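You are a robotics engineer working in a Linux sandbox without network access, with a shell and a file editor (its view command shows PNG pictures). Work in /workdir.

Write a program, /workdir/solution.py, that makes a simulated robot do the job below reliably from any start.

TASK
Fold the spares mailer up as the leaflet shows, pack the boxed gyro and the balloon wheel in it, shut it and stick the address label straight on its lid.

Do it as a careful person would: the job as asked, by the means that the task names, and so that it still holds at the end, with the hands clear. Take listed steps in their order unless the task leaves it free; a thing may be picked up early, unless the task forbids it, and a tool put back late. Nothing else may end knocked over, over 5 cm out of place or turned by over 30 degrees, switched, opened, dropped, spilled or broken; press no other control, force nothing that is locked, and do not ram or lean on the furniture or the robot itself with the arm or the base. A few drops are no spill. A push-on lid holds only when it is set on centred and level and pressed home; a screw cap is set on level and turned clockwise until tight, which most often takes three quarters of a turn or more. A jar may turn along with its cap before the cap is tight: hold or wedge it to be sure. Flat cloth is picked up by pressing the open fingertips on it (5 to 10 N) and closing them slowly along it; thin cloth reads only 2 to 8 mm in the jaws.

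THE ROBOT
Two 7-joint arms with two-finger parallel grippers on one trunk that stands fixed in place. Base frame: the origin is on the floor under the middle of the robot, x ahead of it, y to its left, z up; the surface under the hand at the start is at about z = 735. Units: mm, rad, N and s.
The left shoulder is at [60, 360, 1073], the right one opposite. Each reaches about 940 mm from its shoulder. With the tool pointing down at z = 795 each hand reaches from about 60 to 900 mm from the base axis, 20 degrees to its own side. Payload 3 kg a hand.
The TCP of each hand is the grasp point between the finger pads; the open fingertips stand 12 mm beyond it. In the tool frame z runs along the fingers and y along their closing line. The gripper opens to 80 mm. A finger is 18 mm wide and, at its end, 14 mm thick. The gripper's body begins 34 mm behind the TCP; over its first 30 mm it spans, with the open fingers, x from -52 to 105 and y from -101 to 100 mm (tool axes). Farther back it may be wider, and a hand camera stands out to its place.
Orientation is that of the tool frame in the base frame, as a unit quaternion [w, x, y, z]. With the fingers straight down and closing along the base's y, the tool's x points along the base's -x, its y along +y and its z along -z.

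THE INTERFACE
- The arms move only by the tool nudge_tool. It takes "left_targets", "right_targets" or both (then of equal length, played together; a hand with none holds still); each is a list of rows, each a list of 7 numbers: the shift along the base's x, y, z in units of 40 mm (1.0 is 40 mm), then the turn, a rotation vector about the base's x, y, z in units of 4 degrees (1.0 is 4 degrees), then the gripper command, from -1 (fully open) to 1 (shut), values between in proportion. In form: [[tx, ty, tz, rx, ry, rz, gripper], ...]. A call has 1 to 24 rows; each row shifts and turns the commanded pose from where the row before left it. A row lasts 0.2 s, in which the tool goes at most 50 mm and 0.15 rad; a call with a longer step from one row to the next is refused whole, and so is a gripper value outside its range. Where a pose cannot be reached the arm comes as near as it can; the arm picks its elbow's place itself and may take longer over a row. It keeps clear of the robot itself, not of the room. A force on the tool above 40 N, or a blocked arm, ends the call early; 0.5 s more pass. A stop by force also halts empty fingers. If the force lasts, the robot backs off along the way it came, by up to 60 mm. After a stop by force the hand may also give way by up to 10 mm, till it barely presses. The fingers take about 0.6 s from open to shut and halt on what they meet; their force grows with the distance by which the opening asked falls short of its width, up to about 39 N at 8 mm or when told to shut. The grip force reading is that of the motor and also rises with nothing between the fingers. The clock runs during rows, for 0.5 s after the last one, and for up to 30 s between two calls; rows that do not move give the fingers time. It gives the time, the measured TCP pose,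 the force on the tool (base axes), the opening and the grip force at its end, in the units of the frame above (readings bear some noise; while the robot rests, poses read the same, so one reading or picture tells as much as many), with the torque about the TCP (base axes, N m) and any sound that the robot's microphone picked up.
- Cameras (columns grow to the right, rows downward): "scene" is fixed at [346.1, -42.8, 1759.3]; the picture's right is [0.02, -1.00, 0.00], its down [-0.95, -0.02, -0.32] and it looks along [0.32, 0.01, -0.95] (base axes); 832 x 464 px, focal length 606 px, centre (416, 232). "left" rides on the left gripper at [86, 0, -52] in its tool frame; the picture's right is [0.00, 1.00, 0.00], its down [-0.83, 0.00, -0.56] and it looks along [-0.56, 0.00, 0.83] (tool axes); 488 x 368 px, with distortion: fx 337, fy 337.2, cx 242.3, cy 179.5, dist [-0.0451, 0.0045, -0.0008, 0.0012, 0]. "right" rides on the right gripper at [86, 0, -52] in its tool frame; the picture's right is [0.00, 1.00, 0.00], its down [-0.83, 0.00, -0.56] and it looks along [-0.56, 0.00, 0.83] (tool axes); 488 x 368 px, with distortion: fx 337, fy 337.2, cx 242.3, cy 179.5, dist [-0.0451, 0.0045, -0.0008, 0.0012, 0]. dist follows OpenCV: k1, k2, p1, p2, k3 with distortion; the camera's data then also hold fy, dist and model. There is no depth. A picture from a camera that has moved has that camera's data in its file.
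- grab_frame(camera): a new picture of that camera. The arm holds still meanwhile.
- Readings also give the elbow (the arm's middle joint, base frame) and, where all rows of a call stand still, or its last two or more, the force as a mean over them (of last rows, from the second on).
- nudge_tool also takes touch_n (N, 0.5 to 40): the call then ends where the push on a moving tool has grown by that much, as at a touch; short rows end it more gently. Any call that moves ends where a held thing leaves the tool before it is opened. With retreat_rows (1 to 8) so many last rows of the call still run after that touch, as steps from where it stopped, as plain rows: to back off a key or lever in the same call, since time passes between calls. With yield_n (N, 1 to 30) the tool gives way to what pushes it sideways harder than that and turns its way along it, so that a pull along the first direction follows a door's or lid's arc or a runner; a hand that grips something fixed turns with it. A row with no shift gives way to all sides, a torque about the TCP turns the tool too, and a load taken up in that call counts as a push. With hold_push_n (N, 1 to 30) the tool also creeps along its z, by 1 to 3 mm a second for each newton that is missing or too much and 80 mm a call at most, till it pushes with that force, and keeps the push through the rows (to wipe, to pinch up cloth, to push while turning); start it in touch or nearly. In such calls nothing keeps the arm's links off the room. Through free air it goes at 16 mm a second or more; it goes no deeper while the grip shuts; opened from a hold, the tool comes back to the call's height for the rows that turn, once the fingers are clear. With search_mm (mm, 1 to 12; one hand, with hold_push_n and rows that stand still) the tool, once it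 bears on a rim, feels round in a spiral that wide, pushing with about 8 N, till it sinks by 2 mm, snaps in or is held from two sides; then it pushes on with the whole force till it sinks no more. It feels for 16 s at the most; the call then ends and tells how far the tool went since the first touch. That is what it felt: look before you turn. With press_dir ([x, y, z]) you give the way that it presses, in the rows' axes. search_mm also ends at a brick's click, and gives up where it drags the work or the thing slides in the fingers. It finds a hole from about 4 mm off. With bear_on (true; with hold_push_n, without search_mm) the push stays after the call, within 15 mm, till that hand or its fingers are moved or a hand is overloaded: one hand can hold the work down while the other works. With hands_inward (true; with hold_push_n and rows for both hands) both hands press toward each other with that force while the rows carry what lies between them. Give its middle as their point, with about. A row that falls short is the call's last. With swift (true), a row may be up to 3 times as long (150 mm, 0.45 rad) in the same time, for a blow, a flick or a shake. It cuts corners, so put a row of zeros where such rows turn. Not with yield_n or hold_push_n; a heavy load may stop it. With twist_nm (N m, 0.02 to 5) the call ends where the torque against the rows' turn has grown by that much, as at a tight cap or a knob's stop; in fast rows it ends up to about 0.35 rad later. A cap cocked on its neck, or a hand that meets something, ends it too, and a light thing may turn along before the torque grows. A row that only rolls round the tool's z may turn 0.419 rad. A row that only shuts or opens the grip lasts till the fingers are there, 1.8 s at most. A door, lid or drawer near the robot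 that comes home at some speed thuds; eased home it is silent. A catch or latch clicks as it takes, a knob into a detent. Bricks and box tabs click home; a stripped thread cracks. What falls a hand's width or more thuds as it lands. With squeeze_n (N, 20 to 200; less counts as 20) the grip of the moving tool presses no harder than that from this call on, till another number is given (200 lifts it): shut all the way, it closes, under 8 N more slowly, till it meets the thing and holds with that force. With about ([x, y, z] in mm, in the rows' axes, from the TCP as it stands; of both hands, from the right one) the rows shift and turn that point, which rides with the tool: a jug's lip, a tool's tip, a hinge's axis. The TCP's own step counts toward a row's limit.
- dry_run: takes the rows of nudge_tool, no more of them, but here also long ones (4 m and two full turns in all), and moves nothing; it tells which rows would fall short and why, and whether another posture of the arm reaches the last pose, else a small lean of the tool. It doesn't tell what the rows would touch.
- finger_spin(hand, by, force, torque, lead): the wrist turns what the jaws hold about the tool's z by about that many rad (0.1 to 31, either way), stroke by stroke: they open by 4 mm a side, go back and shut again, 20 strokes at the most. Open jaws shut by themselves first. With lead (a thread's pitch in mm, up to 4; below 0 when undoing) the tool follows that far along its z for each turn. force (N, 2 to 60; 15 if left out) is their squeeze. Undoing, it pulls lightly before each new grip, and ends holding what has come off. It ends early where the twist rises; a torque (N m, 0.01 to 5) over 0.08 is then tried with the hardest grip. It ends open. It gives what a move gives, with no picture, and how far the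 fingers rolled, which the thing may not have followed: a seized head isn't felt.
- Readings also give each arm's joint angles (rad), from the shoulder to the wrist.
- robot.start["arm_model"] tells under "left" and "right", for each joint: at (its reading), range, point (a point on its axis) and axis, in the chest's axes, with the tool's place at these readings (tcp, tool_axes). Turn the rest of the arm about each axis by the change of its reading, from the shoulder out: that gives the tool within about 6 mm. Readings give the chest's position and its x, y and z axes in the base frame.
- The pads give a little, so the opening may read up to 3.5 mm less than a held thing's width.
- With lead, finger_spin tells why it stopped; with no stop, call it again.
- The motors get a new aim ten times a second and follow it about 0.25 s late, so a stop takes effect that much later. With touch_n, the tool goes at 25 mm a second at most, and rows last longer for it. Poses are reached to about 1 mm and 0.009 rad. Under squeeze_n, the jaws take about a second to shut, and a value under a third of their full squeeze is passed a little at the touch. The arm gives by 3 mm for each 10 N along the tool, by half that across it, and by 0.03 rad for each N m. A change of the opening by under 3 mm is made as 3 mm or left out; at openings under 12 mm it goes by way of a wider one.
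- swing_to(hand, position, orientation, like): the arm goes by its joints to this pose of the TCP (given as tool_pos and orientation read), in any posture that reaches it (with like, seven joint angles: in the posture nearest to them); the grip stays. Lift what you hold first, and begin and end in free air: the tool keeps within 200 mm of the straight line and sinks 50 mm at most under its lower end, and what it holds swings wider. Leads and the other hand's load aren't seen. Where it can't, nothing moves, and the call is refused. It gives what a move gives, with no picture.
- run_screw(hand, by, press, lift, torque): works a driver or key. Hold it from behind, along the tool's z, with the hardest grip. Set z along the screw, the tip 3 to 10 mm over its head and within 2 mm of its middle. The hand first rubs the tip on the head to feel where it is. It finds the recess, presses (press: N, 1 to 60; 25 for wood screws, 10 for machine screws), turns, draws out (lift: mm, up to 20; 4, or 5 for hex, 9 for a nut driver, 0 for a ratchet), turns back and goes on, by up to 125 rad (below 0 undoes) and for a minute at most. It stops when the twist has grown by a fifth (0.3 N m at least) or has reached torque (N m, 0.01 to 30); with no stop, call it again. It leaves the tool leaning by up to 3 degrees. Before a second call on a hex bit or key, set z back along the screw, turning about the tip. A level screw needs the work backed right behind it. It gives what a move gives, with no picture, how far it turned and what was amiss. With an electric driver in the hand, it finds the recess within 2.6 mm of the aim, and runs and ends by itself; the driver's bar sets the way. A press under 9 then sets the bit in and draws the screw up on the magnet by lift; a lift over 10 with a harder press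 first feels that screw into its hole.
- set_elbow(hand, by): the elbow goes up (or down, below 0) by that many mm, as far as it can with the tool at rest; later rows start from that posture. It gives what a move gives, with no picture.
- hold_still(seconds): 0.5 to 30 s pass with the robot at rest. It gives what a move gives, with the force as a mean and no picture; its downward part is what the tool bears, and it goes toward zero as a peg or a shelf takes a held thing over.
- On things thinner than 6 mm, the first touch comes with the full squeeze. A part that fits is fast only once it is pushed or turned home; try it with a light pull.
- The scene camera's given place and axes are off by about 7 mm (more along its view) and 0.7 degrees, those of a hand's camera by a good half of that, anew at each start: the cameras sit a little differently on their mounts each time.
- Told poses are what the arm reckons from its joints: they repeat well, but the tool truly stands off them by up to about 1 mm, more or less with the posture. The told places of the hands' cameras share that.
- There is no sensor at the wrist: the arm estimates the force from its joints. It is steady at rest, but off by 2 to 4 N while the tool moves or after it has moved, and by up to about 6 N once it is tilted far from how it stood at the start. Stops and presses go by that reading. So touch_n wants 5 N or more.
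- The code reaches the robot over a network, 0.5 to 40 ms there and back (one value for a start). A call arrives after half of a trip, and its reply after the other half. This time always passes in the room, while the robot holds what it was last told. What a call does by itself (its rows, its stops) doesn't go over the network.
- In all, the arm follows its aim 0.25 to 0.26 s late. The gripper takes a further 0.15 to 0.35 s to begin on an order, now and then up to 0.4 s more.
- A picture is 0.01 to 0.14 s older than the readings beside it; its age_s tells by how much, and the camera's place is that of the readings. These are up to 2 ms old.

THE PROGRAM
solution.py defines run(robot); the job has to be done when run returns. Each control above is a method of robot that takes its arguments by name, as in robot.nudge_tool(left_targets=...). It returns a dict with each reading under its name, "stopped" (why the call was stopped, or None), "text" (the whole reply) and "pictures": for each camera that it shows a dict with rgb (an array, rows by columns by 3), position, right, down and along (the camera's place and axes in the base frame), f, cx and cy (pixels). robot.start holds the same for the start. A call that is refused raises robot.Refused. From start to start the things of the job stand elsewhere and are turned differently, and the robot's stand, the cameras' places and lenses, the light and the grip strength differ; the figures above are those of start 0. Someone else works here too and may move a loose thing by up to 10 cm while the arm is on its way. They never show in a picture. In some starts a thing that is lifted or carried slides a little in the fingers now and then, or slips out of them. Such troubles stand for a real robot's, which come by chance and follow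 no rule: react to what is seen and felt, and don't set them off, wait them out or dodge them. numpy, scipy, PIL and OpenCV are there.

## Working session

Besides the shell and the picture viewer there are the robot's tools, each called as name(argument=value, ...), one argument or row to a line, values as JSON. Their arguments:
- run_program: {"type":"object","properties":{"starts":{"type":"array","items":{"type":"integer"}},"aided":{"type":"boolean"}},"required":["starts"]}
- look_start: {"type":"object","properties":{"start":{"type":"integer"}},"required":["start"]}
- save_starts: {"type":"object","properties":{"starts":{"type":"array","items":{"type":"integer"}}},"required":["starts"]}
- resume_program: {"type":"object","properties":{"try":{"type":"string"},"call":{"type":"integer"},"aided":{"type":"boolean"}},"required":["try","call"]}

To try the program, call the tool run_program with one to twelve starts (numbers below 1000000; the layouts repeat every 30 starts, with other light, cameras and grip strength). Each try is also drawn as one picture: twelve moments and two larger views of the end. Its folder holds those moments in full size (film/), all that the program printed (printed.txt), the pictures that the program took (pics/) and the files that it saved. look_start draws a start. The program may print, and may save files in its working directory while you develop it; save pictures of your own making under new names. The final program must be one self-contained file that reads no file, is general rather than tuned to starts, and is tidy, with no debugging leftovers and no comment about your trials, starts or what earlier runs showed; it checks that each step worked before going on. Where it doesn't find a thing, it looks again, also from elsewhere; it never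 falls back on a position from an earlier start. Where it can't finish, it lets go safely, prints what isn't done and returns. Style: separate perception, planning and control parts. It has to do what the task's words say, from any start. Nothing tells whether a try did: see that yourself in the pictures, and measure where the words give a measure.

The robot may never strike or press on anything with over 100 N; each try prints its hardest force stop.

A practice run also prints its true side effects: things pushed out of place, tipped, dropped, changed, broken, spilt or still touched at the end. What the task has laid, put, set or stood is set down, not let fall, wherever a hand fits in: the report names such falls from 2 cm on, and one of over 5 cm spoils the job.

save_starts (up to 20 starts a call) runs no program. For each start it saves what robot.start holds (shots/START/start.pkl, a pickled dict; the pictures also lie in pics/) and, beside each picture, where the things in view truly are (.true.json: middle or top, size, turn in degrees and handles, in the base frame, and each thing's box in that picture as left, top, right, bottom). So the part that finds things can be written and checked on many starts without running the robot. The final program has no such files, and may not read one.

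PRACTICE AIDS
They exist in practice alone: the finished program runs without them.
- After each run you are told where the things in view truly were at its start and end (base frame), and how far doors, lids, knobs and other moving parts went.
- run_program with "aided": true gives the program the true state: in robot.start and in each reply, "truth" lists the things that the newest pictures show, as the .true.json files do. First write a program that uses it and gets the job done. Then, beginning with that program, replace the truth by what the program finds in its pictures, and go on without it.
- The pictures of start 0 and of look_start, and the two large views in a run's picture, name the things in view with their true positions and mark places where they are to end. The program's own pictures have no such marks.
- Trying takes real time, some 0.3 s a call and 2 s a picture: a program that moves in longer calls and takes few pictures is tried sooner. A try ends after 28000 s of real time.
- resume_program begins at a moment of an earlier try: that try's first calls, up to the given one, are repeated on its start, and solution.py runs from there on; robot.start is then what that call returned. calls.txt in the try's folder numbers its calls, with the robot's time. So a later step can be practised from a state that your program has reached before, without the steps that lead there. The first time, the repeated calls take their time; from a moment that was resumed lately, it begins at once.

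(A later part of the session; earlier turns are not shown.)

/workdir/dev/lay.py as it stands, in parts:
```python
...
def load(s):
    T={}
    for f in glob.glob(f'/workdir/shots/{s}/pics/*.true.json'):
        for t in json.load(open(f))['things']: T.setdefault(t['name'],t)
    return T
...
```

```bash
cd /workdir; tail -6 runs/061_start0/log.txt | cut -c1-400; tail -4 runs/061_start3/log.txt | cut -c1-400; cut -c1-200 runs/061_start19/log.txt | sed -n '28,400p'
```

```text
23 t30 place_blank:15 w 584,-6,748 y0 t0   | l[1,-1,0] w80 r[0,0,0] w80  
   FIT mailer [24, 25] err [1.5 1.4 0.2] sup 0.80 n205 x=585.5(0.1) y=-4.6(0.2) yaw=0.2(0.0)
== raising the back wall after call 25
26 t32 raise_back_wall:2 lr 584,-6,748 y0 t0   | l[0,0,-1] w80 s-0 r[1,0,0] w80 s-0  
27 t35 raise_back_wall:2 l 584,-6,748 y0 t0   | l[0,-1,1] w80 s36 r[0,-1,0] w80  STOP stopped (left hand): the arm was blocked (forearm on something outside); the commanded pose is now the measure
END {} [([195.2, 494.9, 1337.7], [-1.23, 0.59, 1.62, 2.094, -0.66, 1.183, -0.091]), ([136.0, -345.9, 1389.8], [0.091, -0.017, 0.093, 2.147, -0.002, 1.016, -0.522])]
== raising the back wall after call 25
26 t32 raise_back_wall:2 lr 530,-143,748 y-1 t0   | l[0,-2,0] w80 s0 r[-1,0,-1] w80 s0  
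27 t36 raise_back_wall:2 l 530,-143,748 y-1 t0   | l[0,-1,-1] w80 s35 r[-1,0,0] w80  STOP stopped (left hand): the arm was blocked (forearm on something outside); the commanded pose is now the measure
END {} [([218.0, 454.1, 1343.0], [-1.0, 0.565, 1.642, 2.108, -0.625, 1.161, 0.194]), ([73.1, -362.2, 1399.0], [-0.082, -0.215, -0.009, 2.37, 0.003, 0.986, -0.777])]
32 t52 raise_back_wall:6 r 531,95,749 y0 t0   | l[0,1,0] w0 r[-4,-4,13] w0 s66  
33 t56 raise_back_wall:7 l 536,97,768 y-1 t16 B=11 F=3 lid=5  | l[-2,1,-2] w0 s57 r[1,-2,14] w0  
34 t57 raise_back_wall:7 l 580,100,807 y-4 t74 B=70 F=5  | l[-2,0,-1] w0 s64 r[4,0,11] w0  
35 t58 raise_back_wall:7 l 602,99,807 y-4 t97 B=95 lid=2  | l[-1,0,-1] w0 s66 r[3,0,12] w0  
36 t64 raise_back_wall:8 w 602,99,806 y-4 t97   | l[-2,1,-1] w0 r[2,-1,12] w0  
37 t66 raise_back_wall:9 l 559,102,792 y-5 t50 B=49 F=1  | l[1,0,-1] w0 s60 r[2,0,11] w0  
38 t68 raise_back_wall:10 lr 558,101,792 y-5 t50   | l[1,-1,-1] w0 s57 r[-2,-1,-1] w80 s53  
39 t71 raise_back_wall:11 l 537,103,749 y-5 t0 B=46  | l[0,0,-2] w0 s56 r[-1,-2,-1] w80  
40 t73 raise_back_wall:11 l 537,103,749 y-5 t0   | l[0,0,-2] w80 s60 r[-2,-1,-1] w80  
41 t74 raise_back_wall:13 w 537,103,749 y-5 t0   | l[0,0,-2] w80 r[-2,-2,-2] w80  
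   FIT mailer [42, 43] err [-0.7  0.4  0.4] sup 0.55 n183 x=536.3(0.3) y=103.4(0.2) yaw=-4.6(0.1) back=45.9(0.7) lid=0.3(0.9)
== creasing the back wall after call 43
44 t77 crease_back_wall:5 lr 537,103,749 y-5 t0   | l[-1,-1,0] w80 s55 r[-2,-1,0] w80 s57  
45 t80 crease_back_wall:6 l 537,103,748 y-5 t0   | l[-1,4,19] w80 s55 r[-1,0,0] w80  
46 t80 crease_back_wall:7 l 537,103,748 y-5 t0   | l[-1,5,24] w80 s55 r[-1,0,0] w80  
47 t83 crease_back_wall:8 r 537,103,749 y-5 t0 B=89 RBe=2  | l[0,5,24] w80 r[3,-1,0] w80 s64  
48 t85 crease_back_wall:8 r 537,103,748 y-5 t0 B=129 lid=-9  | l[0,4,24] w80 r[6,-5,2] w79 s61  
49 t88 crease_back_wall:8 r 537,103,748 y-5 t0 B=143 lid=-27 RBe=-15  | l[-1,4,24] w80 r[8,-8,20] w79 s62  
50 t89 crease_back_wall:11 r 537,103,748 y-5 t0 B=146 lid=-32 RBe=-24  | l[-1,4,24] w80 r[7,-9,23] w79 s63  
51 t90 crease_back_wall:12 w 537,103,748 y-5 t0 lid=-35 RBe=-28  | l[-1,5,24] w80 r[6,-8,22] w79  
52 t92 crease_back_wall:11 r 537,103,748 y-5 t0 B=150 lid=-39 RBe=-37  | l[-1,4,24] w80 r[4,-9,26] w79 s63  
53 t93 crease_back_wall:12 w 537,103,748 y-5 t0 B=153 lid=-44 RBe=-52  | l[-1,4,24] w80 r[3,-9,22] w79  
54 t103 crease_back_wall:13 w 537,103,748 y-5 t0 B=155 lid=-47 RBe=-58  | l[-1,5,24] w80 r[3,-8,21] w79  
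55 t105 crease_back_wall:14 r 537,103,748 y-5 t0 B=101 lid=-22 RBe=-25  | l[-1,5,25] w80 r[-1,0,-2] w80 s64  
56 t106 crease_back_wall:14 r 537,103,748 y-5 t0 B=89 LBe=-32  | l[-1,4,24] w80 r[0,-2,0] w80 s61  
57 t110 crease_back_wall:14 r 537,103,748 y-5 t0   | l[-1,3,24] w80 r[0,0,-1] w80 s32  
58 t113 crease_back_wall:15 l 536,103,748 y-5 t0   | l[2,-1,-2] w80 s59 r[0,0,-1] w80  
59 t114 crease_back_wall:17 w 536,103,748 y-5 t0   | l[0,-1,-1] w80 r[0,0,-1] w80  
   FIT mailer [60, 61] err [ 0.5 -0.1  0.7] sup 0.56 n267 x=536.5(0.2) y=102.9(0.2) yaw=-4.3(0.1) back=90.7(0.7) lid=-24.8(1.2) left back ear=-29.7(1.0) right back ear=-23.7(0.6)
== raising the front wall after call 61
62 t116 raise_front_wall:4 r 536,103,748 y-5 t0   | l[1,-1,-1] w80 r[0,-2,-2] w80 s59  
63 t120 raise_front_wall:5 lr 536,103,748 y-5 t0   | l[1,0,-1] w44 s57 r[-1,-2,-1] w80 s41  
64 t122 raise_front_wall:6 r 536,103,748 y-5 t0   | l[0,-1,-1] w44 r[-3,-5,18] w80 s41  
65 t123 raise_front_wall:7 r 536,103,748 y-5 t0   | l[0,-1,-1] w44 r[-3,-6,21] w80 s41  
66 t124 raise_front_wall:8 l 536,103,748 y-5 t0   | l[0,0,-1] w44 s59 r[-4,-7,24] w80  
67 t127 raise_front_wall:8 l 539,104,748 y-6 t0 F=66  | l[-4,-1,-2] w44 s57 r[1,-2,21] w80  
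68 t128 raise_front_wall:8 l 539,104,748 y-6 t0 F=63  | l[-3,0,-2] w44 s60 r[1,-2,22] w80  
69 t129 raise_front_wall:9 r 539,104,748 y-6 t0   | l[-2,-1,-2] w44 r[1,0,14] w80 s41  
70 t130 raise_front_wall:10 l 536,105,748 y-4 t0 F=92  | l[1,-1,0] w3 s60 r[0,0,16] w80  
71 t133 raise_front_wall:13 r 536,105,749 y-4 t0   | l[-1,-1,0] w3 r[-2,-2,0] w80 s45  
72 t134 raise_front_wall:15 l 530,97,749 y0 t0 B=86  | l[0,0,0] w3 s60 r[-2,-1,0] w80  
73 t135 raise_front_wall:15 l 530,96,749 y0 t0   | l[0,0,6] w3 s60 r[-2,-1,0] w80  
74 t136 raise_front_wall:15 l 530,96,748 y0 t0   | l[-2,3,15] w3 s60 r[-2,-1,0] w80  
== folding the right ears after call 74
75 t137 fold_ears:1 r 530,96,748 y0 t0   | l[-2,3,14] w3 r[-1,-1,0] w80 s45  
76 t138 fold_ears:1 w 530,96,748 y0 t0   | l[-2,3,15] w3 r[-1,-1,0] w80  
78 t140 fold_ears:1 r 530,96,748 y0 t0   | l[-2,2,14] w3 r[-1,-1,0] w80 s55  
79 t141 fold_ears:1 w 530,96,748 y0 t0   | l[-2,2,14] w3 r[-1,-1,0] w80  
   FIT mailer [77, 80] err [ 1.2 -0.8  0.2] sup 0.82 n228 x=531.2(0.2) y=95.2(0.3) yaw=0.2(0.1) lid=-25.4(1.1) back=88.3(0.5)
81 t144 fold_ears:4 r 530,96,748 y0 t0   | l[-2,0,14] w3 r[0,-1,-1] w80 s66  
82 t147 fold_ears:4 r 530,96,748 y0 t0 RBe=48  | l[-1,0,14] w3 r[0,-2,0] w50 s70  
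83 t151 fold_ears:4 r 530,96,749 y0 t0 RBe=17  | l[0,0,12] w3 r[-1,-2,-1] w80 s63  
84 t153 fold_ears:4 r 530,96,748 y0 t0 RBe=102  | l[-1,0,13] w3 r[-2,-2,0] w80 s65  
85 t156 fold_ears:4 r 530,96,748 y0 t0 B=90 RBe=160  | l[0,1,13] w3 r[-2,-2,-1] w80 s67  
86 t162 fold_ears:5 w 531,96,748 y0 t0 B=88  | l[0,0,12] w3 r[-2,-2,-1] w80  
87 t164 fold_ears:6 r 531,96,748 y0 t0 RBe=94  | l[0,1,12] w3 r[-1,-1,-1] w80 s64  
88 t165 fold_ears:6 r 531,96,748 y0 t0   | l[0,1,13] w3 r[-1,-1,-1] w80 s63  
89 t167 fold_ears:6 r 531,96,748 y0 t0 B=84  | l[0,0,12] w3 r[1,-2,-1] w80 s65  
90 t168 fold_ears:6 r 531,96,748 y0 t0   | l[0,-1,13] w3 r[0,-3,0] w80 s65  
91 t171 fold_ears:6 r 531,97,748 y0 t0 RFe=160  | l[-2,1,12] w3 r[0,-3,-2] w80 s71  
92 t178 fold_ears:7 w 531,97,748 y0 t0   | l[-2,2,13] w3 r[0,-3,-1] w80  
93 t180 fold_ears:8 r 531,97,748 y0 t0 RFe=94  | l[-2,2,14] w3 r[-1,0,0] w80 s66  
94 t182 fold_ears:8 r 531,96,748 y0 t0   | l[-1,4,12] w3 r[-1,-1,-1] w0 s66  
95 t185 fold_ears:8 r 531,96,748 y0 t0 B=92  | l[-1,3,11] w3 r[-1,-2,0] w0 s65  
96 t186 fold_ears:8 r 531,96,748 y0 t0 B=90  | l[-1,3,12] w3 r[1,-1,0] w0 s65  
97 t187 fold_ears:8 r 531,96,748 y0 t0   | l[-1,3,12] w3 r[-1,-2,-1] w0 s65  
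== locking the right wall after call 97
98 t189 lock_side_wall:2 r 531,96,749 y0 t0   | l[0,1,11] w3 r[0,0,-1] w80 s70  
99 t190 lock_side_wall:2 w 531,96,749 y0 t0   | l[0,1,11] w3 r[0,-1,-2] w80  
   FIT mailer [100] err [ 0.4 -1.1  0.2] sup 0.98 n106 x=531.4(0.2) y=94.9(0.4) yaw=0.2(0.1)
101 t191 lock_side_wall:3 r 531,96,749 y0 t0   | l[1,0,10] w3 r[1,-1,-2] w80 s60  
102 t194 lock_side_wall:5 r 531,96,749 y0 t0   | l[1,0,12] w3 r[-1,-1,-1] w0 s55  
103 t196 lock_side_wall:5 r 531,96,749 y0 t0   | l[2,0,13] w3 r[-2,-7,4] w0 s55  
104 t201 lock_side_wall:5 r 531,97,748 y0 t0 Ri=21 Ro=10 Rt=41  | l[1,3,12] w3 r[-2,-3,2] w0 s66  
105 t203 lock_side_wall:5 r 531,97,749 y0 t0 Ri=13 Ro=58 Rt=29  | l[1,2,13] w3 r[0,-1,-2] w0 s66  
106 t205 lock_side_wall:5 r 531,97,749 y0 t0 Ro=72  | l[1,2,12] w3 r[-1,-2,0] w80 s66  
107 t208 lock_side_wall:5 r 531,97,748 y0 t0 Ri=28 Ro=90 Rt=65  | l[-1,2,13] w2 r[0,-1,2] w55 s67  
108 t210 lock_side_wall:5 r 531,96,748 y0 t0 RBe=91 RFe=92 Ri=76 Ro=88 Rt=74  | l[-1,3,13] w2 r[-1,2,1] w32 s61  
109 t212 lock_side_wall:5 r 531,96,748 y0 t0 RBe=90 RFe=90 Ri=91  | l[0,2,13] w2 r[0,0,-1] w22 s57  
110 t213 lock_side_wall:5 r 531,96,748 y0 t0 Ri=107 Ro=90  | l[0,2,12] w2 r[2,0,-1] w9 s57  
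111 t214 lock_side_wall:6 r 531,96,749 y0 t0   | l[-1,3,13] w2 r[-2,2,0] w36 s63  
112 t220 lock_side_wall:6 r 531,96,748 y0 t0 Ri=97 Rt=83  | l[2,0,11] w2 r[-1,4,11] w37 s55  
113 t221 lock_side_wall:6 r 530,93,748 y-1 t0   | l[2,-6,11] w2 r[-2,12,6] w37 s54  
114 t224 lock_side_wall:6 r 530,93,748 y-1 t0 Ri=89 Rt=91  | l[3,-6,10] w2 r[-4,1,23] w36 s57  
115 t225 lock_side_wall:6 r 530,94,749 y0 t0   | l[1,-3,11] w2 r[1,0,-2] w60 s57  
116 t227 lock_side_wall:8 r 530,94,748 y0 t0   | l[0,0,10] w2 r[-1,1,-1] w80 s61  
117 t228 lock_side_wall:8 w 530,94,749 y0 t0   | l[0,-2,10] w2 r[0,0,-1] w80  
   FIT mailer [118] err [ 0.6 -2.4 -0.1] sup 0.97 n74 x=530.6(0.2) y=91.6(0.2) yaw=-0.1(0.2)
== changing hands after call 118
119 t231 change_hands:2 r 530,94,749 y0 t0   | l[0,-3,12] w2 r[-2,0,1] w40 s67  
120 t232 change_hands:2 r 531,95,748 y0 t0   | l[1,-3,12] w2 r[-3,0,0] w3 s67  
121 t233 change_hands:5 l 532,95,749 y0 t0   | l[1,-1,-2] w40 s61 r[-1,0,1] w3  
122 t235 change_hands:5 l 532,94,749 y0 t0   | l[0,-1,-2] w79 s61 r[-1,0,1] w3  
123 t237 change_hands:6 r 532,51,749 y0 t1   | l[0,-1,-2] w79 r[-2,0,1] w3 s66  
124 t238 change_hands:6 r 532,51,748 y0 t0   | l[0,-1,-2] w79 r[-3,-2,5] w3 s66  
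125 t239 change_hands:6 r 532,51,748 y0 t0   | l[0,-1,-2] w79 r[-5,-4,13] w3 s66  
== folding the left ears after call 125
126 t241 fold_ears:1 l 532,51,748 y0 t0   | l[0,0,-2] w79 s53 r[-4,-2,12] w3  
127 t242 fold_ears:1 w 532,51,748 y0 t0   | l[0,0,-1] w79 r[-4,-3,13] w3  
129 t244 fold_ears:1 l 532,51,748 y0 t0   | l[0,-2,-1] w79 s62 r[-4,-3,12] w3  
130 t245 fold_ears:1 w 532,51,748 y0 t0   | l[0,-2,-1] w79 r[-4,-3,12] w3  
   FIT mailer [128, 131] err [ 1.3 -0.2 -0.1] sup 0.87 n238 x=533.3(0.2) y=50.8(0.2) yaw=-0.1(0.1) lid=-28.4(1.2) back=90.9(0.5)
132 t248 fold_ears:4 l 533,51,748 y0 t0   | l[1,1,-2] w79 s73 r[-4,-3,13] w3  
133 t251 fold_ears:4 l 532,51,748 y0 t0 LBe=50  | l[2,0,-3] w50 s74 r[-4,-3,12] w3  
134 t255 fold_ears:4 l 532,51,748 y0 t0 LBe=18  | l[-1,2,-1] w80 s70 r[-4,-2,12] w3  
135 t257 fold_ears:4 l 532,51,748 y0 t0 LBe=102  | l[0,2,0] w80 s71 r[-4,-3,12] w3  
136 t259 fold_ears:4 l 533,51,748 y0 t0 LBe=159  | l[-2,0,-1] w80 s73 r[-4,-2,13] w3  
137 t266 fold_ears:5 w 533,51,748 y0 t0   | l[-2,0,0] w80 r[-3,-2,12] w3  
138 t268 fold_ears:6 l 533,51,748 y0 t0 LBe=94  | l[0,0,-1] w80 s70 r[-3,-2,12] w3  
139 t269 fold_ears:6 l 533,51,748 y0 t0   | l[-1,1,-2] w80 s69 r[-2,-2,10] w3  
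140 t270 fold_ears:6 l 533,51,748 y0 t0   | l[0,-1,-1] w80 s68 r[-2,-1,11] w3  
141 t272 fold_ears:6 l 533,51,748 y0 t0   | l[0,0,0] w80 s68 r[-2,-1,11] w3  
142 t275 fold_ears:6 l 534,51,748 y-1 t0 LFe=162  | l[1,-1,-1] w80 s72 r[-3,-3,11] w3  
143 t281 fold_ears:7 w 534,51,748 y0 t0   | l[1,-1,-1] w80 r[-3,-2,11] w3  
144 t284 fold_ears:8 l 533,51,748 y0 t0 LFe=95  | l[0,-1,0] w80 s68 r[-3,-3,11] w3  
145 t286 fold_ears:8 l 533,51,748 y0 t0   | l[0,0,-1] w0 s69 r[-3,-2,11] w3  
146 t290 fold_ears:8 l 533,51,748 y0 t0   | l[0,0,-1] w0 s69 r[-3,-2,11] w3  
147 t291 fold_ears:8 l 533,51,748 y0 t0   | l[-1,0,-1] w0 s69 r[-3,-2,11] w3  
148 t292 fold_ears:8 l 533,51,748 y0 t0   | l[0,1,-1] w0 s68 r[-3,-3,11] w3  
== locking the left wall after call 148
149 t294 lock_side_wall:2 l 533,51,748 y0 t0 B=91  | l[-1,-1,0] w80 s72 r[-3,-3,12] w3  
150 t295 lock_side_wall:2 w 533,51,748 y0 t0   | l[-1,-1,0] w80 r[-3,-3,11] w3  
   FIT mailer [151] err [ 1.2  0.3 -0.2] sup 0.97 n110 x=534.2(0.2) y=51.3(0.3) yaw=-0.2(0.1)
152 t296 lock_side_wall:3 l 533,51,748 y0 t0   | l[0,1,-1] w80 s62 r[-3,-2,11] w3  
153 t298 lock_side_wall:5 l 533,51,748 y0 t0   | l[0,0,-1] w0 s57 r[-3,-2,12] w3  
154 t301 lock_side_wall:5 l 533,51,748 y0 t0   | l[0,6,3] w0 s57 r[-3,-2,11] w3  
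155 t305 lock_side_wall:5 l 533,50,748 y0 t0 Li=50 Lo=11 Lt=16  | l[-1,3,-1] w0 s70 r[-4,-6,11] w3  
156 t307 lock_side_wall:5 l 533,50,748 y0 t0 Li=35 Lo=60 Lt=10  | l[0,1,-2] w0 s69 r[-3,-4,11] w3  
157 t310 lock_side_wall:5 l 533,50,748 y0 t0 Li=38 Lo=71  | l[1,0,-1] w80 s70 r[-4,-5,12] w3  
158 t312 lock_side_wall:5 l 533,50,748 y0 t0 Li=83 Lo=90 Lt=16  | l[0,0,-1] w55 s70 r[-3,-3,11] w3  
159 t315 lock_side_wall:5 l 533,51,748 y0 t0 LBe=92 LFe=92 Li=134 Lt=12  | l[0,0,-1] w32 s61 r[-2,-2,11] w3  
160 t316 lock_side_wall:5 l 534,52,749 y0 t0 LBe=90 LFe=90 Li=129 Lt=29  | l[0,-1,-1] w22 s57 r[-2,0,1] w3  STOP stopped in row 3 (left hand): the held thing left the tool; the commanded pose is now t
161 t318 lock_side_wall:5 r 533,51,748 y0 t0   | l[0,-1,-1] w22 r[2,-1,8] w3 s65  
162 t318 lock_side_wall:5 l 533,52,748 y0 t0   | l[1,-2,-2] w22 s58 r[2,-1,8] w3  
163 t320 lock_side_wall:5 l 532,52,748 y0 t0 Li=125 Lt=54  | l[0,3,-2] w9 s57 r[1,-1,9] w3  
164 t322 lock_side_wall:6 l 532,52,748 y0 t0 Li=120 Lt=37  | l[0,-2,-3] w36 s64 r[0,-1,10] w3  
165 t327 lock_side_wall:6 l 532,52,748 y0 t0 Li=109 Lt=69  | l[-2,-7,16] w37 s54 r[1,1,9] w3  
166 t329 lock_side_wall:6 l 531,54,748 y0 t0 Li=100 Lt=80  | l[-1,-13,9] w37 s53 r[2,6,7] w3  
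167 t331 lock_side_wall:6 l 531,54,748 y0 t0 Li=90 Lt=90  | l[-4,-8,25] w36 s56 r[3,6,7] w3  
168 t333 lock_side_wall:6 l 531,53,749 y0 t0   | l[0,-1,-2] w60 s56 r[0,2,7] w3  
169 t334 lock_side_wall:8 l 531,53,748 y0 t0   | l[0,-1,-1] w80 s62 r[0,2,7] w3  
170 t335 lock_side_wall:8 w 531,53,749 y0 t0   | l[0,0,-2] w80 r[-1,1,8] w3  
   FIT mailer [171] err [0.4 1.2 0. ] sup 0.99 n76 x=531.4(0.2) y=54.2(0.2) yaw=0.0(0.2)
== letting go of the tray after call 171
172 t338 leave_tray:1 r 530,102,749 y0 t1   | l[0,0,-2] w80 r[-1,-3,1] w3 s67  
173 t339 leave_tray:1 r 530,102,749 y0 t0   | l[0,0,-2] w80 r[-2,-2,3] w3 s66  
174 t340 leave_tray:1 r 531,102,748 y0 t0   | l[0,0,-2] w80 r[-3,-4,8] w3 s66  
175 t341 leave_tray:1 r 531,102,748 y0 t0   | l[0,0,-2] w80 r[-4,-6,15] w3 s66  
176 t342 leave_tray:2 r 531,102,748 y0 t0   | l[0,0,-2] w80 r[-2,-1,0] w40 s66  
177 t344 leave_tray:2 r 531,102,748 y0 t0   | l[1,-1,-1] w80 r[0,0,0] w80 s65  
178 t345 leave_tray:3 lr 531,102,748 y0 t0   | l[0,-1,-2] w80 s70 r[-1,-1,0] w80 s66  
179 t346 leave_tray:3 w 531,102,748 y0 t0   | l[0,-1,-3] w80 r[-1,-1,0] w80  
182 t349 leave_tray:3 lr 531,102,748 y0 t0   | l[0,0,-1] w80 s63 r[0,-1,0] w80 s59  
183 t350 leave_tray:3 w 531,102,748 y0 t0   | l[0,0,-1] w80 r[0,-1,0] w80  
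   FIT mailer [180, 181, 184, 185] err [ 0.5  1.7 -0.3] sup 0.63 n287 x=531.5(0.1) y=103.7(0.2) yaw=-0.3(0.1) lid=-22.2(0.6)
== packing the gyro after call 185
186 t352 pack:2 l 531,102,748 y0 t0   | l[0,-1,-2] w80 s39 r[0,-1,-1] w80  
187 t354 pack:3 l 531,102,748 y0 t0   | l[1,0,-1] w80 s34 r[-2,-1,1] w80  
188 t355 pack:3 w 531,102,748 y0 t0   | l[0,0,-2] w80 r[-2,-1,1] w80  
   FIT boxed gyro [189] err [-0.1  0.8 -0.2] sup 0.99 n69 x=704.9(0.3) y=483.8(0.2) yaw=-61.2(0.5)
190 t360 pack:6 l 531,102,748 y0 t0   gyro[646, 486, 755, 115, 0] | l[1,0,-1] w80 s66 r[-2,1,-1] w80  
191 t361 pack:7 w 531,102,748 y0 t0   gyro[639, 486, 755, 114, 0] | l[1,0,-1] w80 r[-2,1,-1] w80  
193 t363 pack:9 l 531,102,748 y0 t0   | l[0,-1,-1] w80 s65 r[-2,1,-1] w80  
194 t366 pack:10 l 531,102,748 y0 t0   | l[0,0,-1] w0 s65 r[-2,1,-1] w80  
195 t367 pack:11 w 531,102,748 y0 t0   | l[0,0,-1] w0 r[-2,1,-1] w80  
END {'B': 91.3, 'F': 91.5, 'lid': -22.3, 'RBe': 89.8, 'LBe': 89.6, 'RFe': 89.5, 'Ri': 89.1, 'Ro': 90.0, 'Rt': 90.6, 'LFe': 89.6, 'Li': 90.5, 'Lo': 90.5, 'Lt': 89.9} [([268.8, 608.0, 1113.0], [-1.105, 
```

View /workdir/runs/061_start0/film.png

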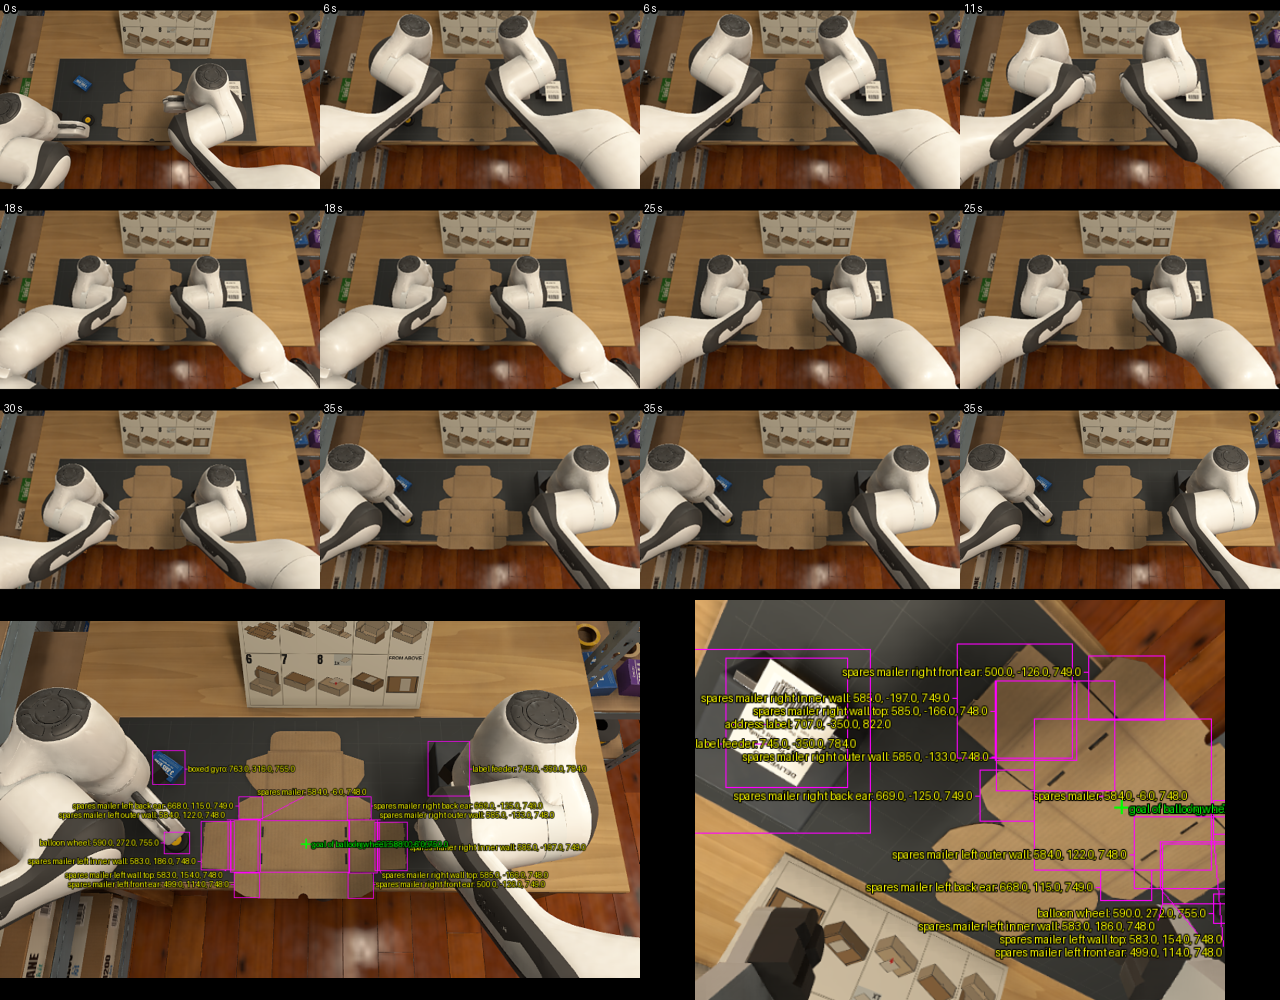

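```bash
cd /workdir; cut -c1-230 runs/061_start22/log.txt | grep -v ' w 5' | sed -n '/locking the right/,$p' | awk 'NR<22 || NR>52'; tail -1 runs/061_start22/log.txt; python3 - <<'E'
import pickle,numpy as np
np.set_printoptions(precision=2,suppress=True,linewidth=200)
for s in (0,3,19,22):
    C=pickle.load(open(f'runs/061_start{s}/dev.pkl','rb'))['calls']
    for i,c in enumerate(C):
        if c['name']=='swing_to':
            h=c['args']['hand']; print(s,h,np.array(C[i-1][h+'_joint angles']),'->',np.array(c['args']['like']),'got',np.array(c[h+'_joint angles']),c[h+'_tool_pos'],np.array(c['args']['position']),c['stopped'])
E
tail -3 runs/061_start0/calls.txt | cut -c1-600
```

```text
== locking the right wall after call 104
105 t201 lock_side_wall:2 r 527,-8,749 y1 t0   | l[-1,-1,8] w3 r[0,0,-2] w80 s66  
   FIT mailer [107] err [ 1.3 -0.5 -0.1] sup 0.97 n108 x=528.3(0.2) y=-8.5(0.3) yaw=0.9(0.1)
108 t204 lock_side_wall:5 r 527,-8,749 y1 t0   | l[0,-1,8] w3 r[0,1,0] w0 s62  
109 t206 lock_side_wall:5 r 527,-8,749 y1 t0   | l[0,-1,7] w3 r[-2,-4,3] w0 s62  
110 t211 lock_side_wall:5 r 527,-6,748 y1 t0 Ri=18 Ro=11 Rt=43  | l[-2,4,11] w3 r[0,-1,-1] w0 s75  
111 t213 lock_side_wall:5 r 527,-7,748 y1 t0 Ri=12 Ro=58 Rt=32  | l[0,2,5] w3 r[0,-1,-1] w0 s75  
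112 t215 lock_side_wall:5 r 527,-7,749 y1 t0 Ro=71  | l[0,1,8] w3 r[0,-1,-1] w80 s75  
113 t218 lock_side_wall:5 r 527,-7,748 y1 t0 Ri=16 Ro=90 Rt=77  | l[0,1,7] w3 r[-1,-1,1] w55 s75  
114 t220 lock_side_wall:5 r 527,-6,749 y1 t0 Ri=48 Rt=99  | l[0,-1,-1] w3 r[-1,2,0] w31 s67  STOP stopped in row 6 (right hand): the held thing left the tool; the commanded pose is now the measured one
115 t221 lock_side_wall:5 l 528,-7,748 y1 t0   | l[-1,2,10] w3 s-16 r[0,2,-1] w31  
116 t222 lock_side_wall:5 r 528,-7,748 y1 t0   | l[-1,1,11] w3 r[-2,3,1] w31 s66  
117 t224 lock_side_wall:5 r 529,-9,749 y1 t0 RBe=90 RFe=90 Ri=63  | l[1,-1,-1] w3 r[0,3,-1] w22 s63  STOP stopped in row 3 (right hand): the held thing left the tool; the commanded pose is now the measured one
118 t225 lock_side_wall:5 l 528,-9,749 y1 t0   | l[3,-1,7] w3 s-18 r[0,2,-1] w22  
119 t226 lock_side_wall:5 r 528,-9,749 y1 t0   | l[2,-1,8] w3 r[2,2,0] w22 s63  
120 t227 lock_side_wall:5 r 528,-9,748 y1 t0 B=88 Ri=107 Rt=73  | l[2,-2,5] w3 r[0,0,5] w9 s63  
121 t229 lock_side_wall:6 r 528,-9,748 y1 t0 Ri=100 Rt=80  | l[0,0,9] w3 r[1,0,-1] w36 s69  
122 t235 lock_side_wall:6 r 528,-9,748 y1 t0 Ri=90 Rt=90  | l[1,-1,6] w3 r[-2,7,12] w37 s60  
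123 t236 lock_side_wall:6 r 527,-12,748 y1 t0   | l[1,-8,8] w3 r[-1,14,10] w37 s57  
124 t238 lock_side_wall:6 r 527,-12,748 y1 t0 Ri=88  | l[3,-8,4] w3 r[-5,4,25] w36 s61  
125 t240 lock_side_wall:6 r 527,-9,749 y1 t0   | l[0,-3,6] w3 r[0,1,-1] w60 s62  
160 t306 lock_side_wall:2 l 528,-54,748 y1 t0   | l[-2,0,-1] w80 s-11 r[0,-2,14] w3  
   FIT mailer [162] err [ 0.3  0.3 -0.4] sup 0.98 n108 x=528.3(0.2) y=-53.7(0.3) yaw=0.6(0.1)
163 t309 lock_side_wall:5 l 528,-54,748 y1 t0   | l[-1,0,0] w0 s-27 r[0,0,14] w3  
164 t311 lock_side_wall:5 l 528,-54,748 y1 t0   | l[-1,4,3] w0 s-27 r[0,-1,14] w3  
165 t316 lock_side_wall:5 l 528,-54,748 y1 t0 Li=37 Lo=12 Lt=27  | l[-2,2,0] w0 s-20 r[0,-1,14] w3  
166 t318 lock_side_wall:5 l 528,-54,748 y1 t0 Li=24 Lo=60 Lt=18  | l[-1,0,-1] w0 s-17 r[-1,-1,14] w3  
167 t320 lock_side_wall:5 l 528,-54,748 y1 t0 Lo=73  | l[0,0,0] w80 s-18 r[0,-1,14] w3  
168 t323 lock_side_wall:5 l 528,-54,748 y1 t0 Li=37 Lo=90 Lt=57  | l[-1,1,2] w55 s-21 r[0,0,14] w3  
169 t325 lock_side_wall:5 l 528,-54,748 y1 t0 Li=49 Lt=99  | l[-1,1,4] w31 s-29 r[0,-1,15] w3  
170 t327 lock_side_wall:5 l 528,-54,749 y1 t0 LBe=90 LFe=90 Li=65 Lt=96  | l[-1,-1,-2] w21 s-24 r[0,0,14] w3  
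171 t328 lock_side_wall:5 l 528,-53,748 y1 t0 Li=110 Lt=70  | l[-4,2,7] w9 s-24 r[1,2,13] w3  
172 t331 lock_side_wall:6 l 528,-53,748 y1 t0 Li=106  | l[0,0,-2] w36 s-19 r[0,1,14] w3  
173 t336 lock_side_wall:6 l 528,-52,748 y1 t0   | l[-3,-12,12] w37 s-32 r[2,4,12] w3  
174 t337 lock_side_wall:6 l 528,-52,748 y1 t0 Li=109  | l[-1,-4,-4] w36 s-33 r[-1,6,5] w3  STOP stopped in row 3 (right hand): the arm was blocked; the commanded pose is now the measured one
175 t338 lock_side_wall:6 r 528,-52,748 y1 t0   | l[-1,-2,0] w36 r[1,1,13] w3 s69  
END {'B': 90.1, 'F': 90.9, 'lid': -23.1, 'RBe': 89.5, 'LBe': 89.5, 'RFe': 89.5, 'Ri': 87.9, 'Ro': 90.5, 'Rt': 90.2, 'LFe': 89.6, 'Li': 108.8, 'Lo': 90.5, 'Lt': 70.1} [([152.2, 99.0, 1246.9], [-1.689, -0.824, 2.32, 2.063, 0.778, 0.
END {'B': 90.1, 'F': 90.9, 'lid': -23.1, 'RBe': 89.5, 'LBe': 89.5, 'RFe': 89.5, 'Ri': 87.9, 'Ro': 90.5, 'Rt': 90.2, 'LFe': 89.6, 'Li': 108.8, 'Lo': 90.5, 'Lt': 70.1} [([152.2, 99.0, 1246.9], [-1.689, -0.824, 2.32, 2.063, 0.778, 0.709, 0.133]), ([319.9, -545.1, 1142.8], [-0.871, 1.276, 1.293, 2.316, -1.506, 1.176, -0.201])]
0 left [ 0.02 -0.02  0.18  2.15  0.01  1.01 -0.51] -> [-1.31  0.61  1.68  2.1  -0.66  1.2  -0.03] got [-1.23  0.59  1.62  2.09 -0.66  1.18 -0.09] [586.7, 239.7, 1039.5] [ 584.59  255.45 1050.5 ] stopped (left hand): the arm was blocked (forearm on something outside); the commanded pose is now the measured one
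3 left [ 0.49 -0.02 -0.01  2.15  0.    1.01 -0.24] -> [-1.04  0.61  1.69  2.11 -0.66  1.2   0.23] got [-1.    0.56  1.64  2.11 -0.62  1.16  0.19] [534.4, 107.2, 1044.1] [ 533.66  116.88 1050.5 ] stopped (left hand): the arm was blocked (forearm on something outside); the commanded pose is now the measured one
19 left [-0.22 -0.22  0.22  2.37  0.06  0.99 -0.73] -> [-1.8   0.64  1.95  2.32 -0.65  1.18 -0.19] got [-1.8   0.66  1.94  2.32 -0.67  1.18 -0.17] [529.7, 355.1, 1050.3] [ 529.71  354.66 1050.5 ] None
19 right [ 0.4  -0.08 -0.01  2.23  0.    1.   -0.32] -> [-1.23  0.62  1.78  2.19 -0.66  1.19  0.17] got [-1.23  0.61  1.77  2.19 -0.65  1.18  0.16] [532.5, -165.5, 1049.8] [ 532.11 -165.34 1050.5 ] None
22 left [ 0.19 -0.19  0.05  2.34  0.01  0.99 -0.45] -> [-1.56  0.64  1.93  2.3  -0.65  1.18  0.04] got [-1.55  0.65  1.92  2.3  -0.66  1.18  0.05] [521.8, 249.8, 1050.3] [ 521.98  249.75 1050.5 ] None
22 right [ 0.17 -0.2   0.02  2.35  0.    1.   -0.52] -> [-1.6   0.64  1.92  2.3  -0.65  1.18 -0.02] got [-1.59  0.65  1.92  2.3  -0.66  1.19 -0.02] [527.5, -270.1, 1050.5] [ 527.59 -270.22 1050.5 ] None
25 29.8 s grab_frame
26 31.8 s nudge_tool
27 35.1 s swing_to
```

View /workdir/runs/061_start22/film.png

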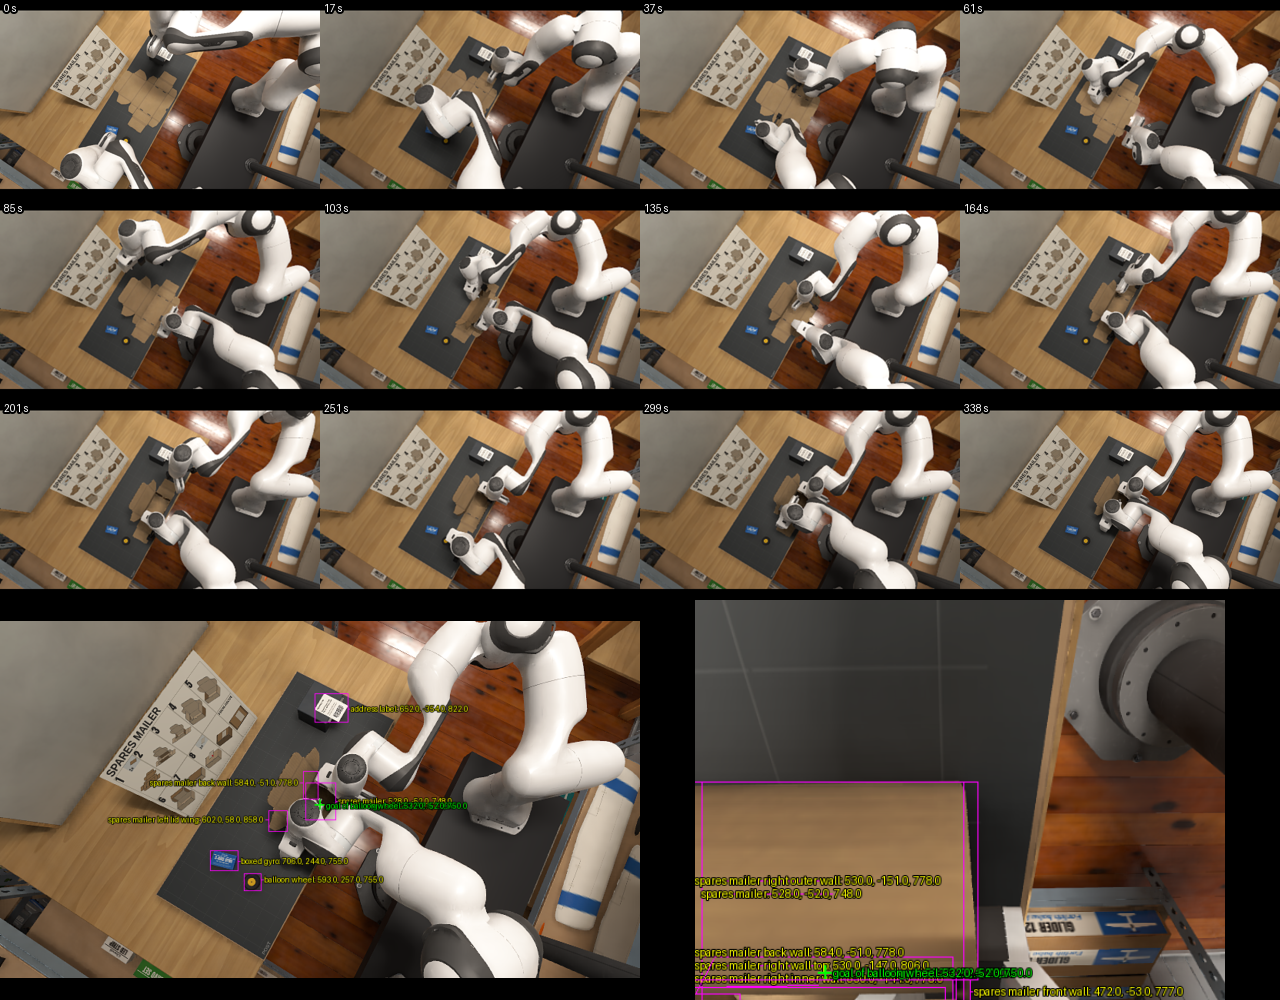

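```bash
cd /workdir; python3 - <<'E'
import pickle,numpy as np
np.set_printoptions(precision=2,suppress=True,linewidth=200)
for s in range(30):
    st=pickle.load(open(f'shots/{s}/start.pkl','rb')); p=st['pictures']['scene']
    print(s,np.round(p['position']),np.array(p['along']),p['rgb'].shape[:2],'Lelb',np.round(st['left_elbow']),'Relb',np.round(st['right_elbow']))
E
cut -c1-200 runs/061_start22/log.txt | sed -n '/raising the back/,/folding the right ears/p' | grep -v ' w 5'
```

```text
0 [ 346.  -43. 1759.] [ 0.32  0.01 -0.95] (464, 832) Lelb [  41.  351. 1399.] Relb [ 161. -321. 1381.]
1 [ 386. -244. 1762.] [ 0.15  0.23 -0.96] (464, 832) Lelb [ 187.  329. 1372.] Relb [ 101. -355. 1397.]
2 [ 442. -224. 1772.] [ 0.11  0.22 -0.97] (464, 832) Lelb [  67.  352. 1399.] Relb [ 118. -344. 1394.]
3 [ 251. -147. 1755.] [ 0.35 -0.01 -0.93] (464, 832) Lelb [ 116.  328. 1393.] Relb [  68. -348. 1399.]
4 [   86. -1036.  1556.] [ 0.39  0.73 -0.57] (464, 832) Lelb [ 105.  341. 1396.] Relb [  52. -354. 1399.]
5 [ 410. -225. 1783.] [ 0.14  0.3  -0.94] (464, 832) Lelb [  48.  354. 1399.] Relb [ 211. -325. 1360.]
6 [ 100. -188. 2097.] [ 0.39  0.08 -0.92] (464, 832) Lelb [  80.  347. 1399.] Relb [  89. -349. 1398.]
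7 [ 406. -259. 1766.] [ 0.15  0.15 -0.98] (464, 832) Lelb [ 158.  317. 1381.] Relb [   9. -359. 1396.]
8 [ 462. -161. 1776.] [ 0.1   0.11 -0.99] (464, 832) Lelb [ 105.  346. 1396.] Relb [ 140. -351. 1390.]
9 [ 447.  185. 1803.] [ 0.14 -0.1  -0.98] (464, 832) Lelb [  -5.  353. 1393.] Relb [ 230. -311. 1348.]
10 [ 394.   89. 1778.] [ 0.25 -0.03 -0.97] (464, 832) Lelb [  63.  348. 1399.] Relb [ 161. -347. 1383.]
11 [ 420. -130. 1797.] [ 0.14  0.1  -0.99] (464, 832) Lelb [ 179.  341. 1376.] Relb [  66. -347. 1399.]
12 [ 407. -220. 1802.] [ 0.12  0.19 -0.97] (464, 832) Lelb [  92.  341. 1397.] Relb [ 129. -345. 1392.]
13 [ 434.  -26. 1786.] [ 0.18 -0.02 -0.98] (464, 832) Lelb [  56.  349. 1399.] Relb [  67. -353. 1399.]
14 [ 445. -115. 1803.] [ 0.17 -0.   -0.99] (464, 832) Lelb [ 105.  343. 1396.] Relb [ 125. -340. 1392.]
15 [ 437. -172. 1784.] [ 0.15  0.17 -0.97] (464, 832) Lelb [ 155.  340. 1385.] Relb [ 180. -330. 1375.]
16 [ 257. -212. 1752.] [ 0.37  0.18 -0.91] (464, 832) Lelb [ 156.  330. 1384.] Relb [ 176. -345. 1378.]
17 [ 370. -151. 1769.] [ 0.3   0.17 -0.94] (464, 832) Lelb [  45.  351. 1399.] Relb [ 167. -323. 1379.]
18 [ 456.  -20. 1819.] [ 0.2   0.04 -0.98] (464, 832) Lelb [ 141.  347. 1389.] Relb [ 227. -314. 1350.]
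19 [ 417.   -9. 1810.] [ 0.2   0.05 -0.98] (464, 832) Lelb [  54.  355. 1399.] Relb [ 171. -302. 1375.]
20 [ 431. -106. 1818.] [ 0.1   0.1  -0.99] (464, 832) Lelb [ 119.  337. 1393.] Relb [ 110. -341. 1395.]
21 [ 461. -270. 1785.] [ 0.17  0.17 -0.97] (464, 832) Lelb [  96.  338. 1397.] Relb [  52. -349. 1399.]
22 [ 449.   93. 1744.] [ 0.09 -0.16 -0.98] (464, 832) Lelb [ 177.  349. 1378.] Relb [ 171. -343. 1380.]
23 [ 423.  -72. 1819.] [ 0.19  0.03 -0.98] (464, 832) Lelb [ 142.  354. 1389.] Relb [ 149. -333. 1386.]
24 [ 326.  -33. 1778.] [ 0.28  0.05 -0.96] (464, 832) Lelb [  66.  349. 1399.] Relb [ 115. -327. 1393.]
25 [ 267. -171. 2118.] [ 0.29  0.17 -0.94] (464, 832) Lelb [  17.  352. 1397.] Relb [ 226. -305. 1349.]
26 [ 243. -582. 1461.] [ 0.38  0.64 -0.66] (464, 832) Lelb [  37.  355. 1399.] Relb [ 159. -307. 1380.]
27 [ 253. -235. 2090.] [ 0.24  0.26 -0.94] (464, 832) Lelb [ 149.  349. 1387.] Relb [ 179. -338. 1377.]
28 [ 450. -134. 1790.] [ 0.18  0.28 -0.94] (464, 832) Lelb [  48.  352. 1399.] Relb [ 208. -336. 1363.]
29 [ 335. -254. 1768.] [ 0.22  0.27 -0.94] (464, 832) Lelb [  77.  353. 1399.] Relb [ 113. -346. 1395.]
== raising the back wall after call 33
34 t46 raise_back_wall:2 lr 525,-10,748 y1 t0   | l[-1,-1,-1] w80 s-1 r[0,0,0] w79 s-0  
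35 t50 raise_back_wall:2 l 525,-10,748 y1 t0   | l[-2,-1,-1] w80 s39 r[0,0,0] w79  
36 t54 raise_back_wall:2 r 525,-10,748 y1 t0   | l[-1,0,-1] w80 r[1,2,-1] w79 s39  
37 t56 raise_back_wall:3 l 525,-10,748 y1 t0   | l[0,-1,-1] w80 s43 r[0,0,-1] w79  STOP stopped (left hand): the arm was blocked; the commanded pose is now the measured one
38 t61 raise_back_wall:5 lr 525,-10,748 y1 t0   | l[-2,-1,0] w0 s-24 q6=-0.25 r[-1,0,-1] w0 s71  
39 t62 raise_back_wall:5 lr 526,-10,749 y0 t0   | l[-2,0,-1] w0 s-26 q6=-0.30 r[0,2,-2] w0 s71  
40 t64 raise_back_wall:6 r 526,-10,749 y0 t0   | l[-2,-1,-1] w0 q6=-0.31 r[-5,-1,13] w0 s70  
41 t68 raise_back_wall:7 l 530,-9,767 y0 t16 B=12 F=4 lid=3  | l[-4,0,-2] w0 s-21 q6=-0.16 r[-2,0,13] w0  
42 t71 raise_back_wall:7 l 573,-8,805 y-2 t75 B=73  | l[-4,0,-1] w0 s-34 r[3,0,12] w0  
43 t72 raise_back_wall:7 l 596,-9,805 y-2 t98 B=98 lid=1  | l[-3,0,0] w0 s-39 r[2,1,12] w0  
45 t80 raise_back_wall:9 l 553,-6,793 y-2 t52 B=51 F=1  | l[-1,0,-1] w0 s-35 q6=0.31 r[1,1,11] w0  
46 t82 raise_back_wall:10 lr 552,-8,793 y-2 t51   | l[-2,0,0] w0 s-37 r[0,0,0] w79 s61  
47 t85 raise_back_wall:11 l 528,-7,748 y-2 t0 B=48  | l[-1,0,-1] w0 s-36 r[0,0,-1] w79  
48 t88 raise_back_wall:11 l 528,-7,748 y-2 t0   | l[-1,0,-2] w80 s-25 r[0,1,0] w79  
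   FIT mailer [50, 51] err [-0.7 -0.4 -0.1] sup 0.61 n178 x=527.3(0.2) y=-7.4(0.2) yaw=-2.1(0.1) back=47.0(0.6) lid=0.7(0.8)
== creasing the back wall after call 51
52 t92 crease_back_wall:5 lr 528,-7,748 y-2 t0   | l[-1,0,-1] w80 s-38 q6=0.32 r[1,1,0] w79 s65  
53 t94 crease_back_wall:6 l 528,-7,748 y-2 t0   | l[-4,2,17] w80 s-38 q6=0.31 r[1,1,0] w79  
54 t95 crease_back_wall:7 l 528,-7,748 y-2 t0   | l[-5,2,22] w80 s-38 q6=0.31 r[1,1,0] w79  
55 t97 crease_back_wall:8 r 528,-7,749 y-2 t0 B=91 RBe=2  | l[-4,2,22] w80 q6=0.31 r[4,0,-2] w79 s71  
56 t99 crease_back_wall:8 r 528,-7,748 y-2 t0 B=130 lid=-10  | l[-4,1,22] w80 q6=0.31 r[6,-6,3] w79 s67  
57 t102 crease_back_wall:8 r 528,-7,748 y-2 t0 B=144 lid=-29 RBe=-18  | l[-4,2,21] w80 q6=0.31 r[10,-7,20] w79 s67  
58 t103 crease_back_wall:11 r 528,-7,748 y-2 t0 B=148 lid=-36 RBe=-30  | l[-4,2,21] w80 q6=0.31 r[7,-9,24] w78 s67  
60 t106 crease_back_wall:11 r 528,-7,748 y-2 t0 B=154 lid=-46 RBe=-56  | l[-4,2,21] w80 q6=0.31 r[3,-10,24] w78 s68  
63 t120 crease_back_wall:14 r 528,-7,748 y-2 t0 B=102 lid=-23 RBe=-21  | l[-4,3,22] w80 q6=0.31 r[1,2,1] w79 s70  
64 t121 crease_back_wall:14 r 528,-7,748 y-2 t0 B=90 LBe=-34 RBe=-26  | l[-5,3,22] w80 q6=0.31 r[-1,1,-2] w79 s69  
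65 t126 crease_back_wall:14 r 529,-7,748 y-2 t0   | l[-4,2,22] w80 q6=0.31 r[0,1,0] w79 s44  
66 t128 crease_back_wall:15 l 527,-6,748 y-2 t0   | l[-1,-2,-2] w80 s-22 r[1,1,-1] w79  
   FIT mailer [68, 69] err [ 0.  -0.4  0.1] sup 0.53 n273 x=527.0(0.2) y=-6.4(0.2) yaw=-1.9(0.1) back=91.0(0.7) lid=-25.4(1.2) left back ear=-33.0(0.9) right back ear=-24.8(0.6)
== raising the front wall after call 69
70 t131 raise_front_wall:4 r 527,-6,748 y-2 t0   | l[-1,-2,-1] w80 r[0,1,-1] w79 s58  
71 t135 raise_front_wall:5 lr 527,-6,748 y-2 t0   | l[-1,0,-1] w44 s-16 q6=-0.22 r[-1,1,-1] w79 s36  
72 t137 raise_front_wall:6 r 527,-6,748 y-2 t0   | l[-1,0,-1] w44 q6=-0.22 r[-4,-3,18] w79 s35  
73 t138 raise_front_wall:7 r 527,-6,748 y-2 t0   | l[-1,0,-1] w44 q6=-0.22 r[-5,-4,20] w79 s35  
74 t139 raise_front_wall:8 l 527,-6,748 y-2 t0   | l[-1,-1,-1] w44 s-16 q6=-0.29 r[-4,-4,20] w79  
75 t142 raise_front_wall:8 l 530,-5,748 y-3 t0 F=66  | l[-5,-1,-1] w44 s-16 q6=-0.12 r[0,-1,21] w79  
76 t144 raise_front_wall:8 l 530,-5,748 y-3 t0 F=64  | l[-4,-1,-1] w44 s-10 r[0,-1,21] w79  
77 t144 raise_front_wall:9 r 530,-5,748 y-3 t0   | l[-4,-1,-2] w44 r[2,1,13] w79 s35  
78 t146 raise_front_wall:10 l 528,-4,748 y-2 t0 F=91  | l[0,-3,-1] w3 s-10 r[0,1,14] w79  
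79 t148 raise_front_wall:13 r 528,-3,749 y-2 t0 B=87  | l[-1,-1,4] w3 r[1,2,0] w79 s42  
80 t149 raise_front_wall:15 l 527,-8,749 y1 t0   | l[0,0,2] w3 s-12 r[0,2,0] w79  
81 t150 raise_front_wall:15 l 527,-8,749 y1 t0   | l[-3,3,13] w3 s-14 r[1,2,0] w79  
== folding the right ears after call 81
```

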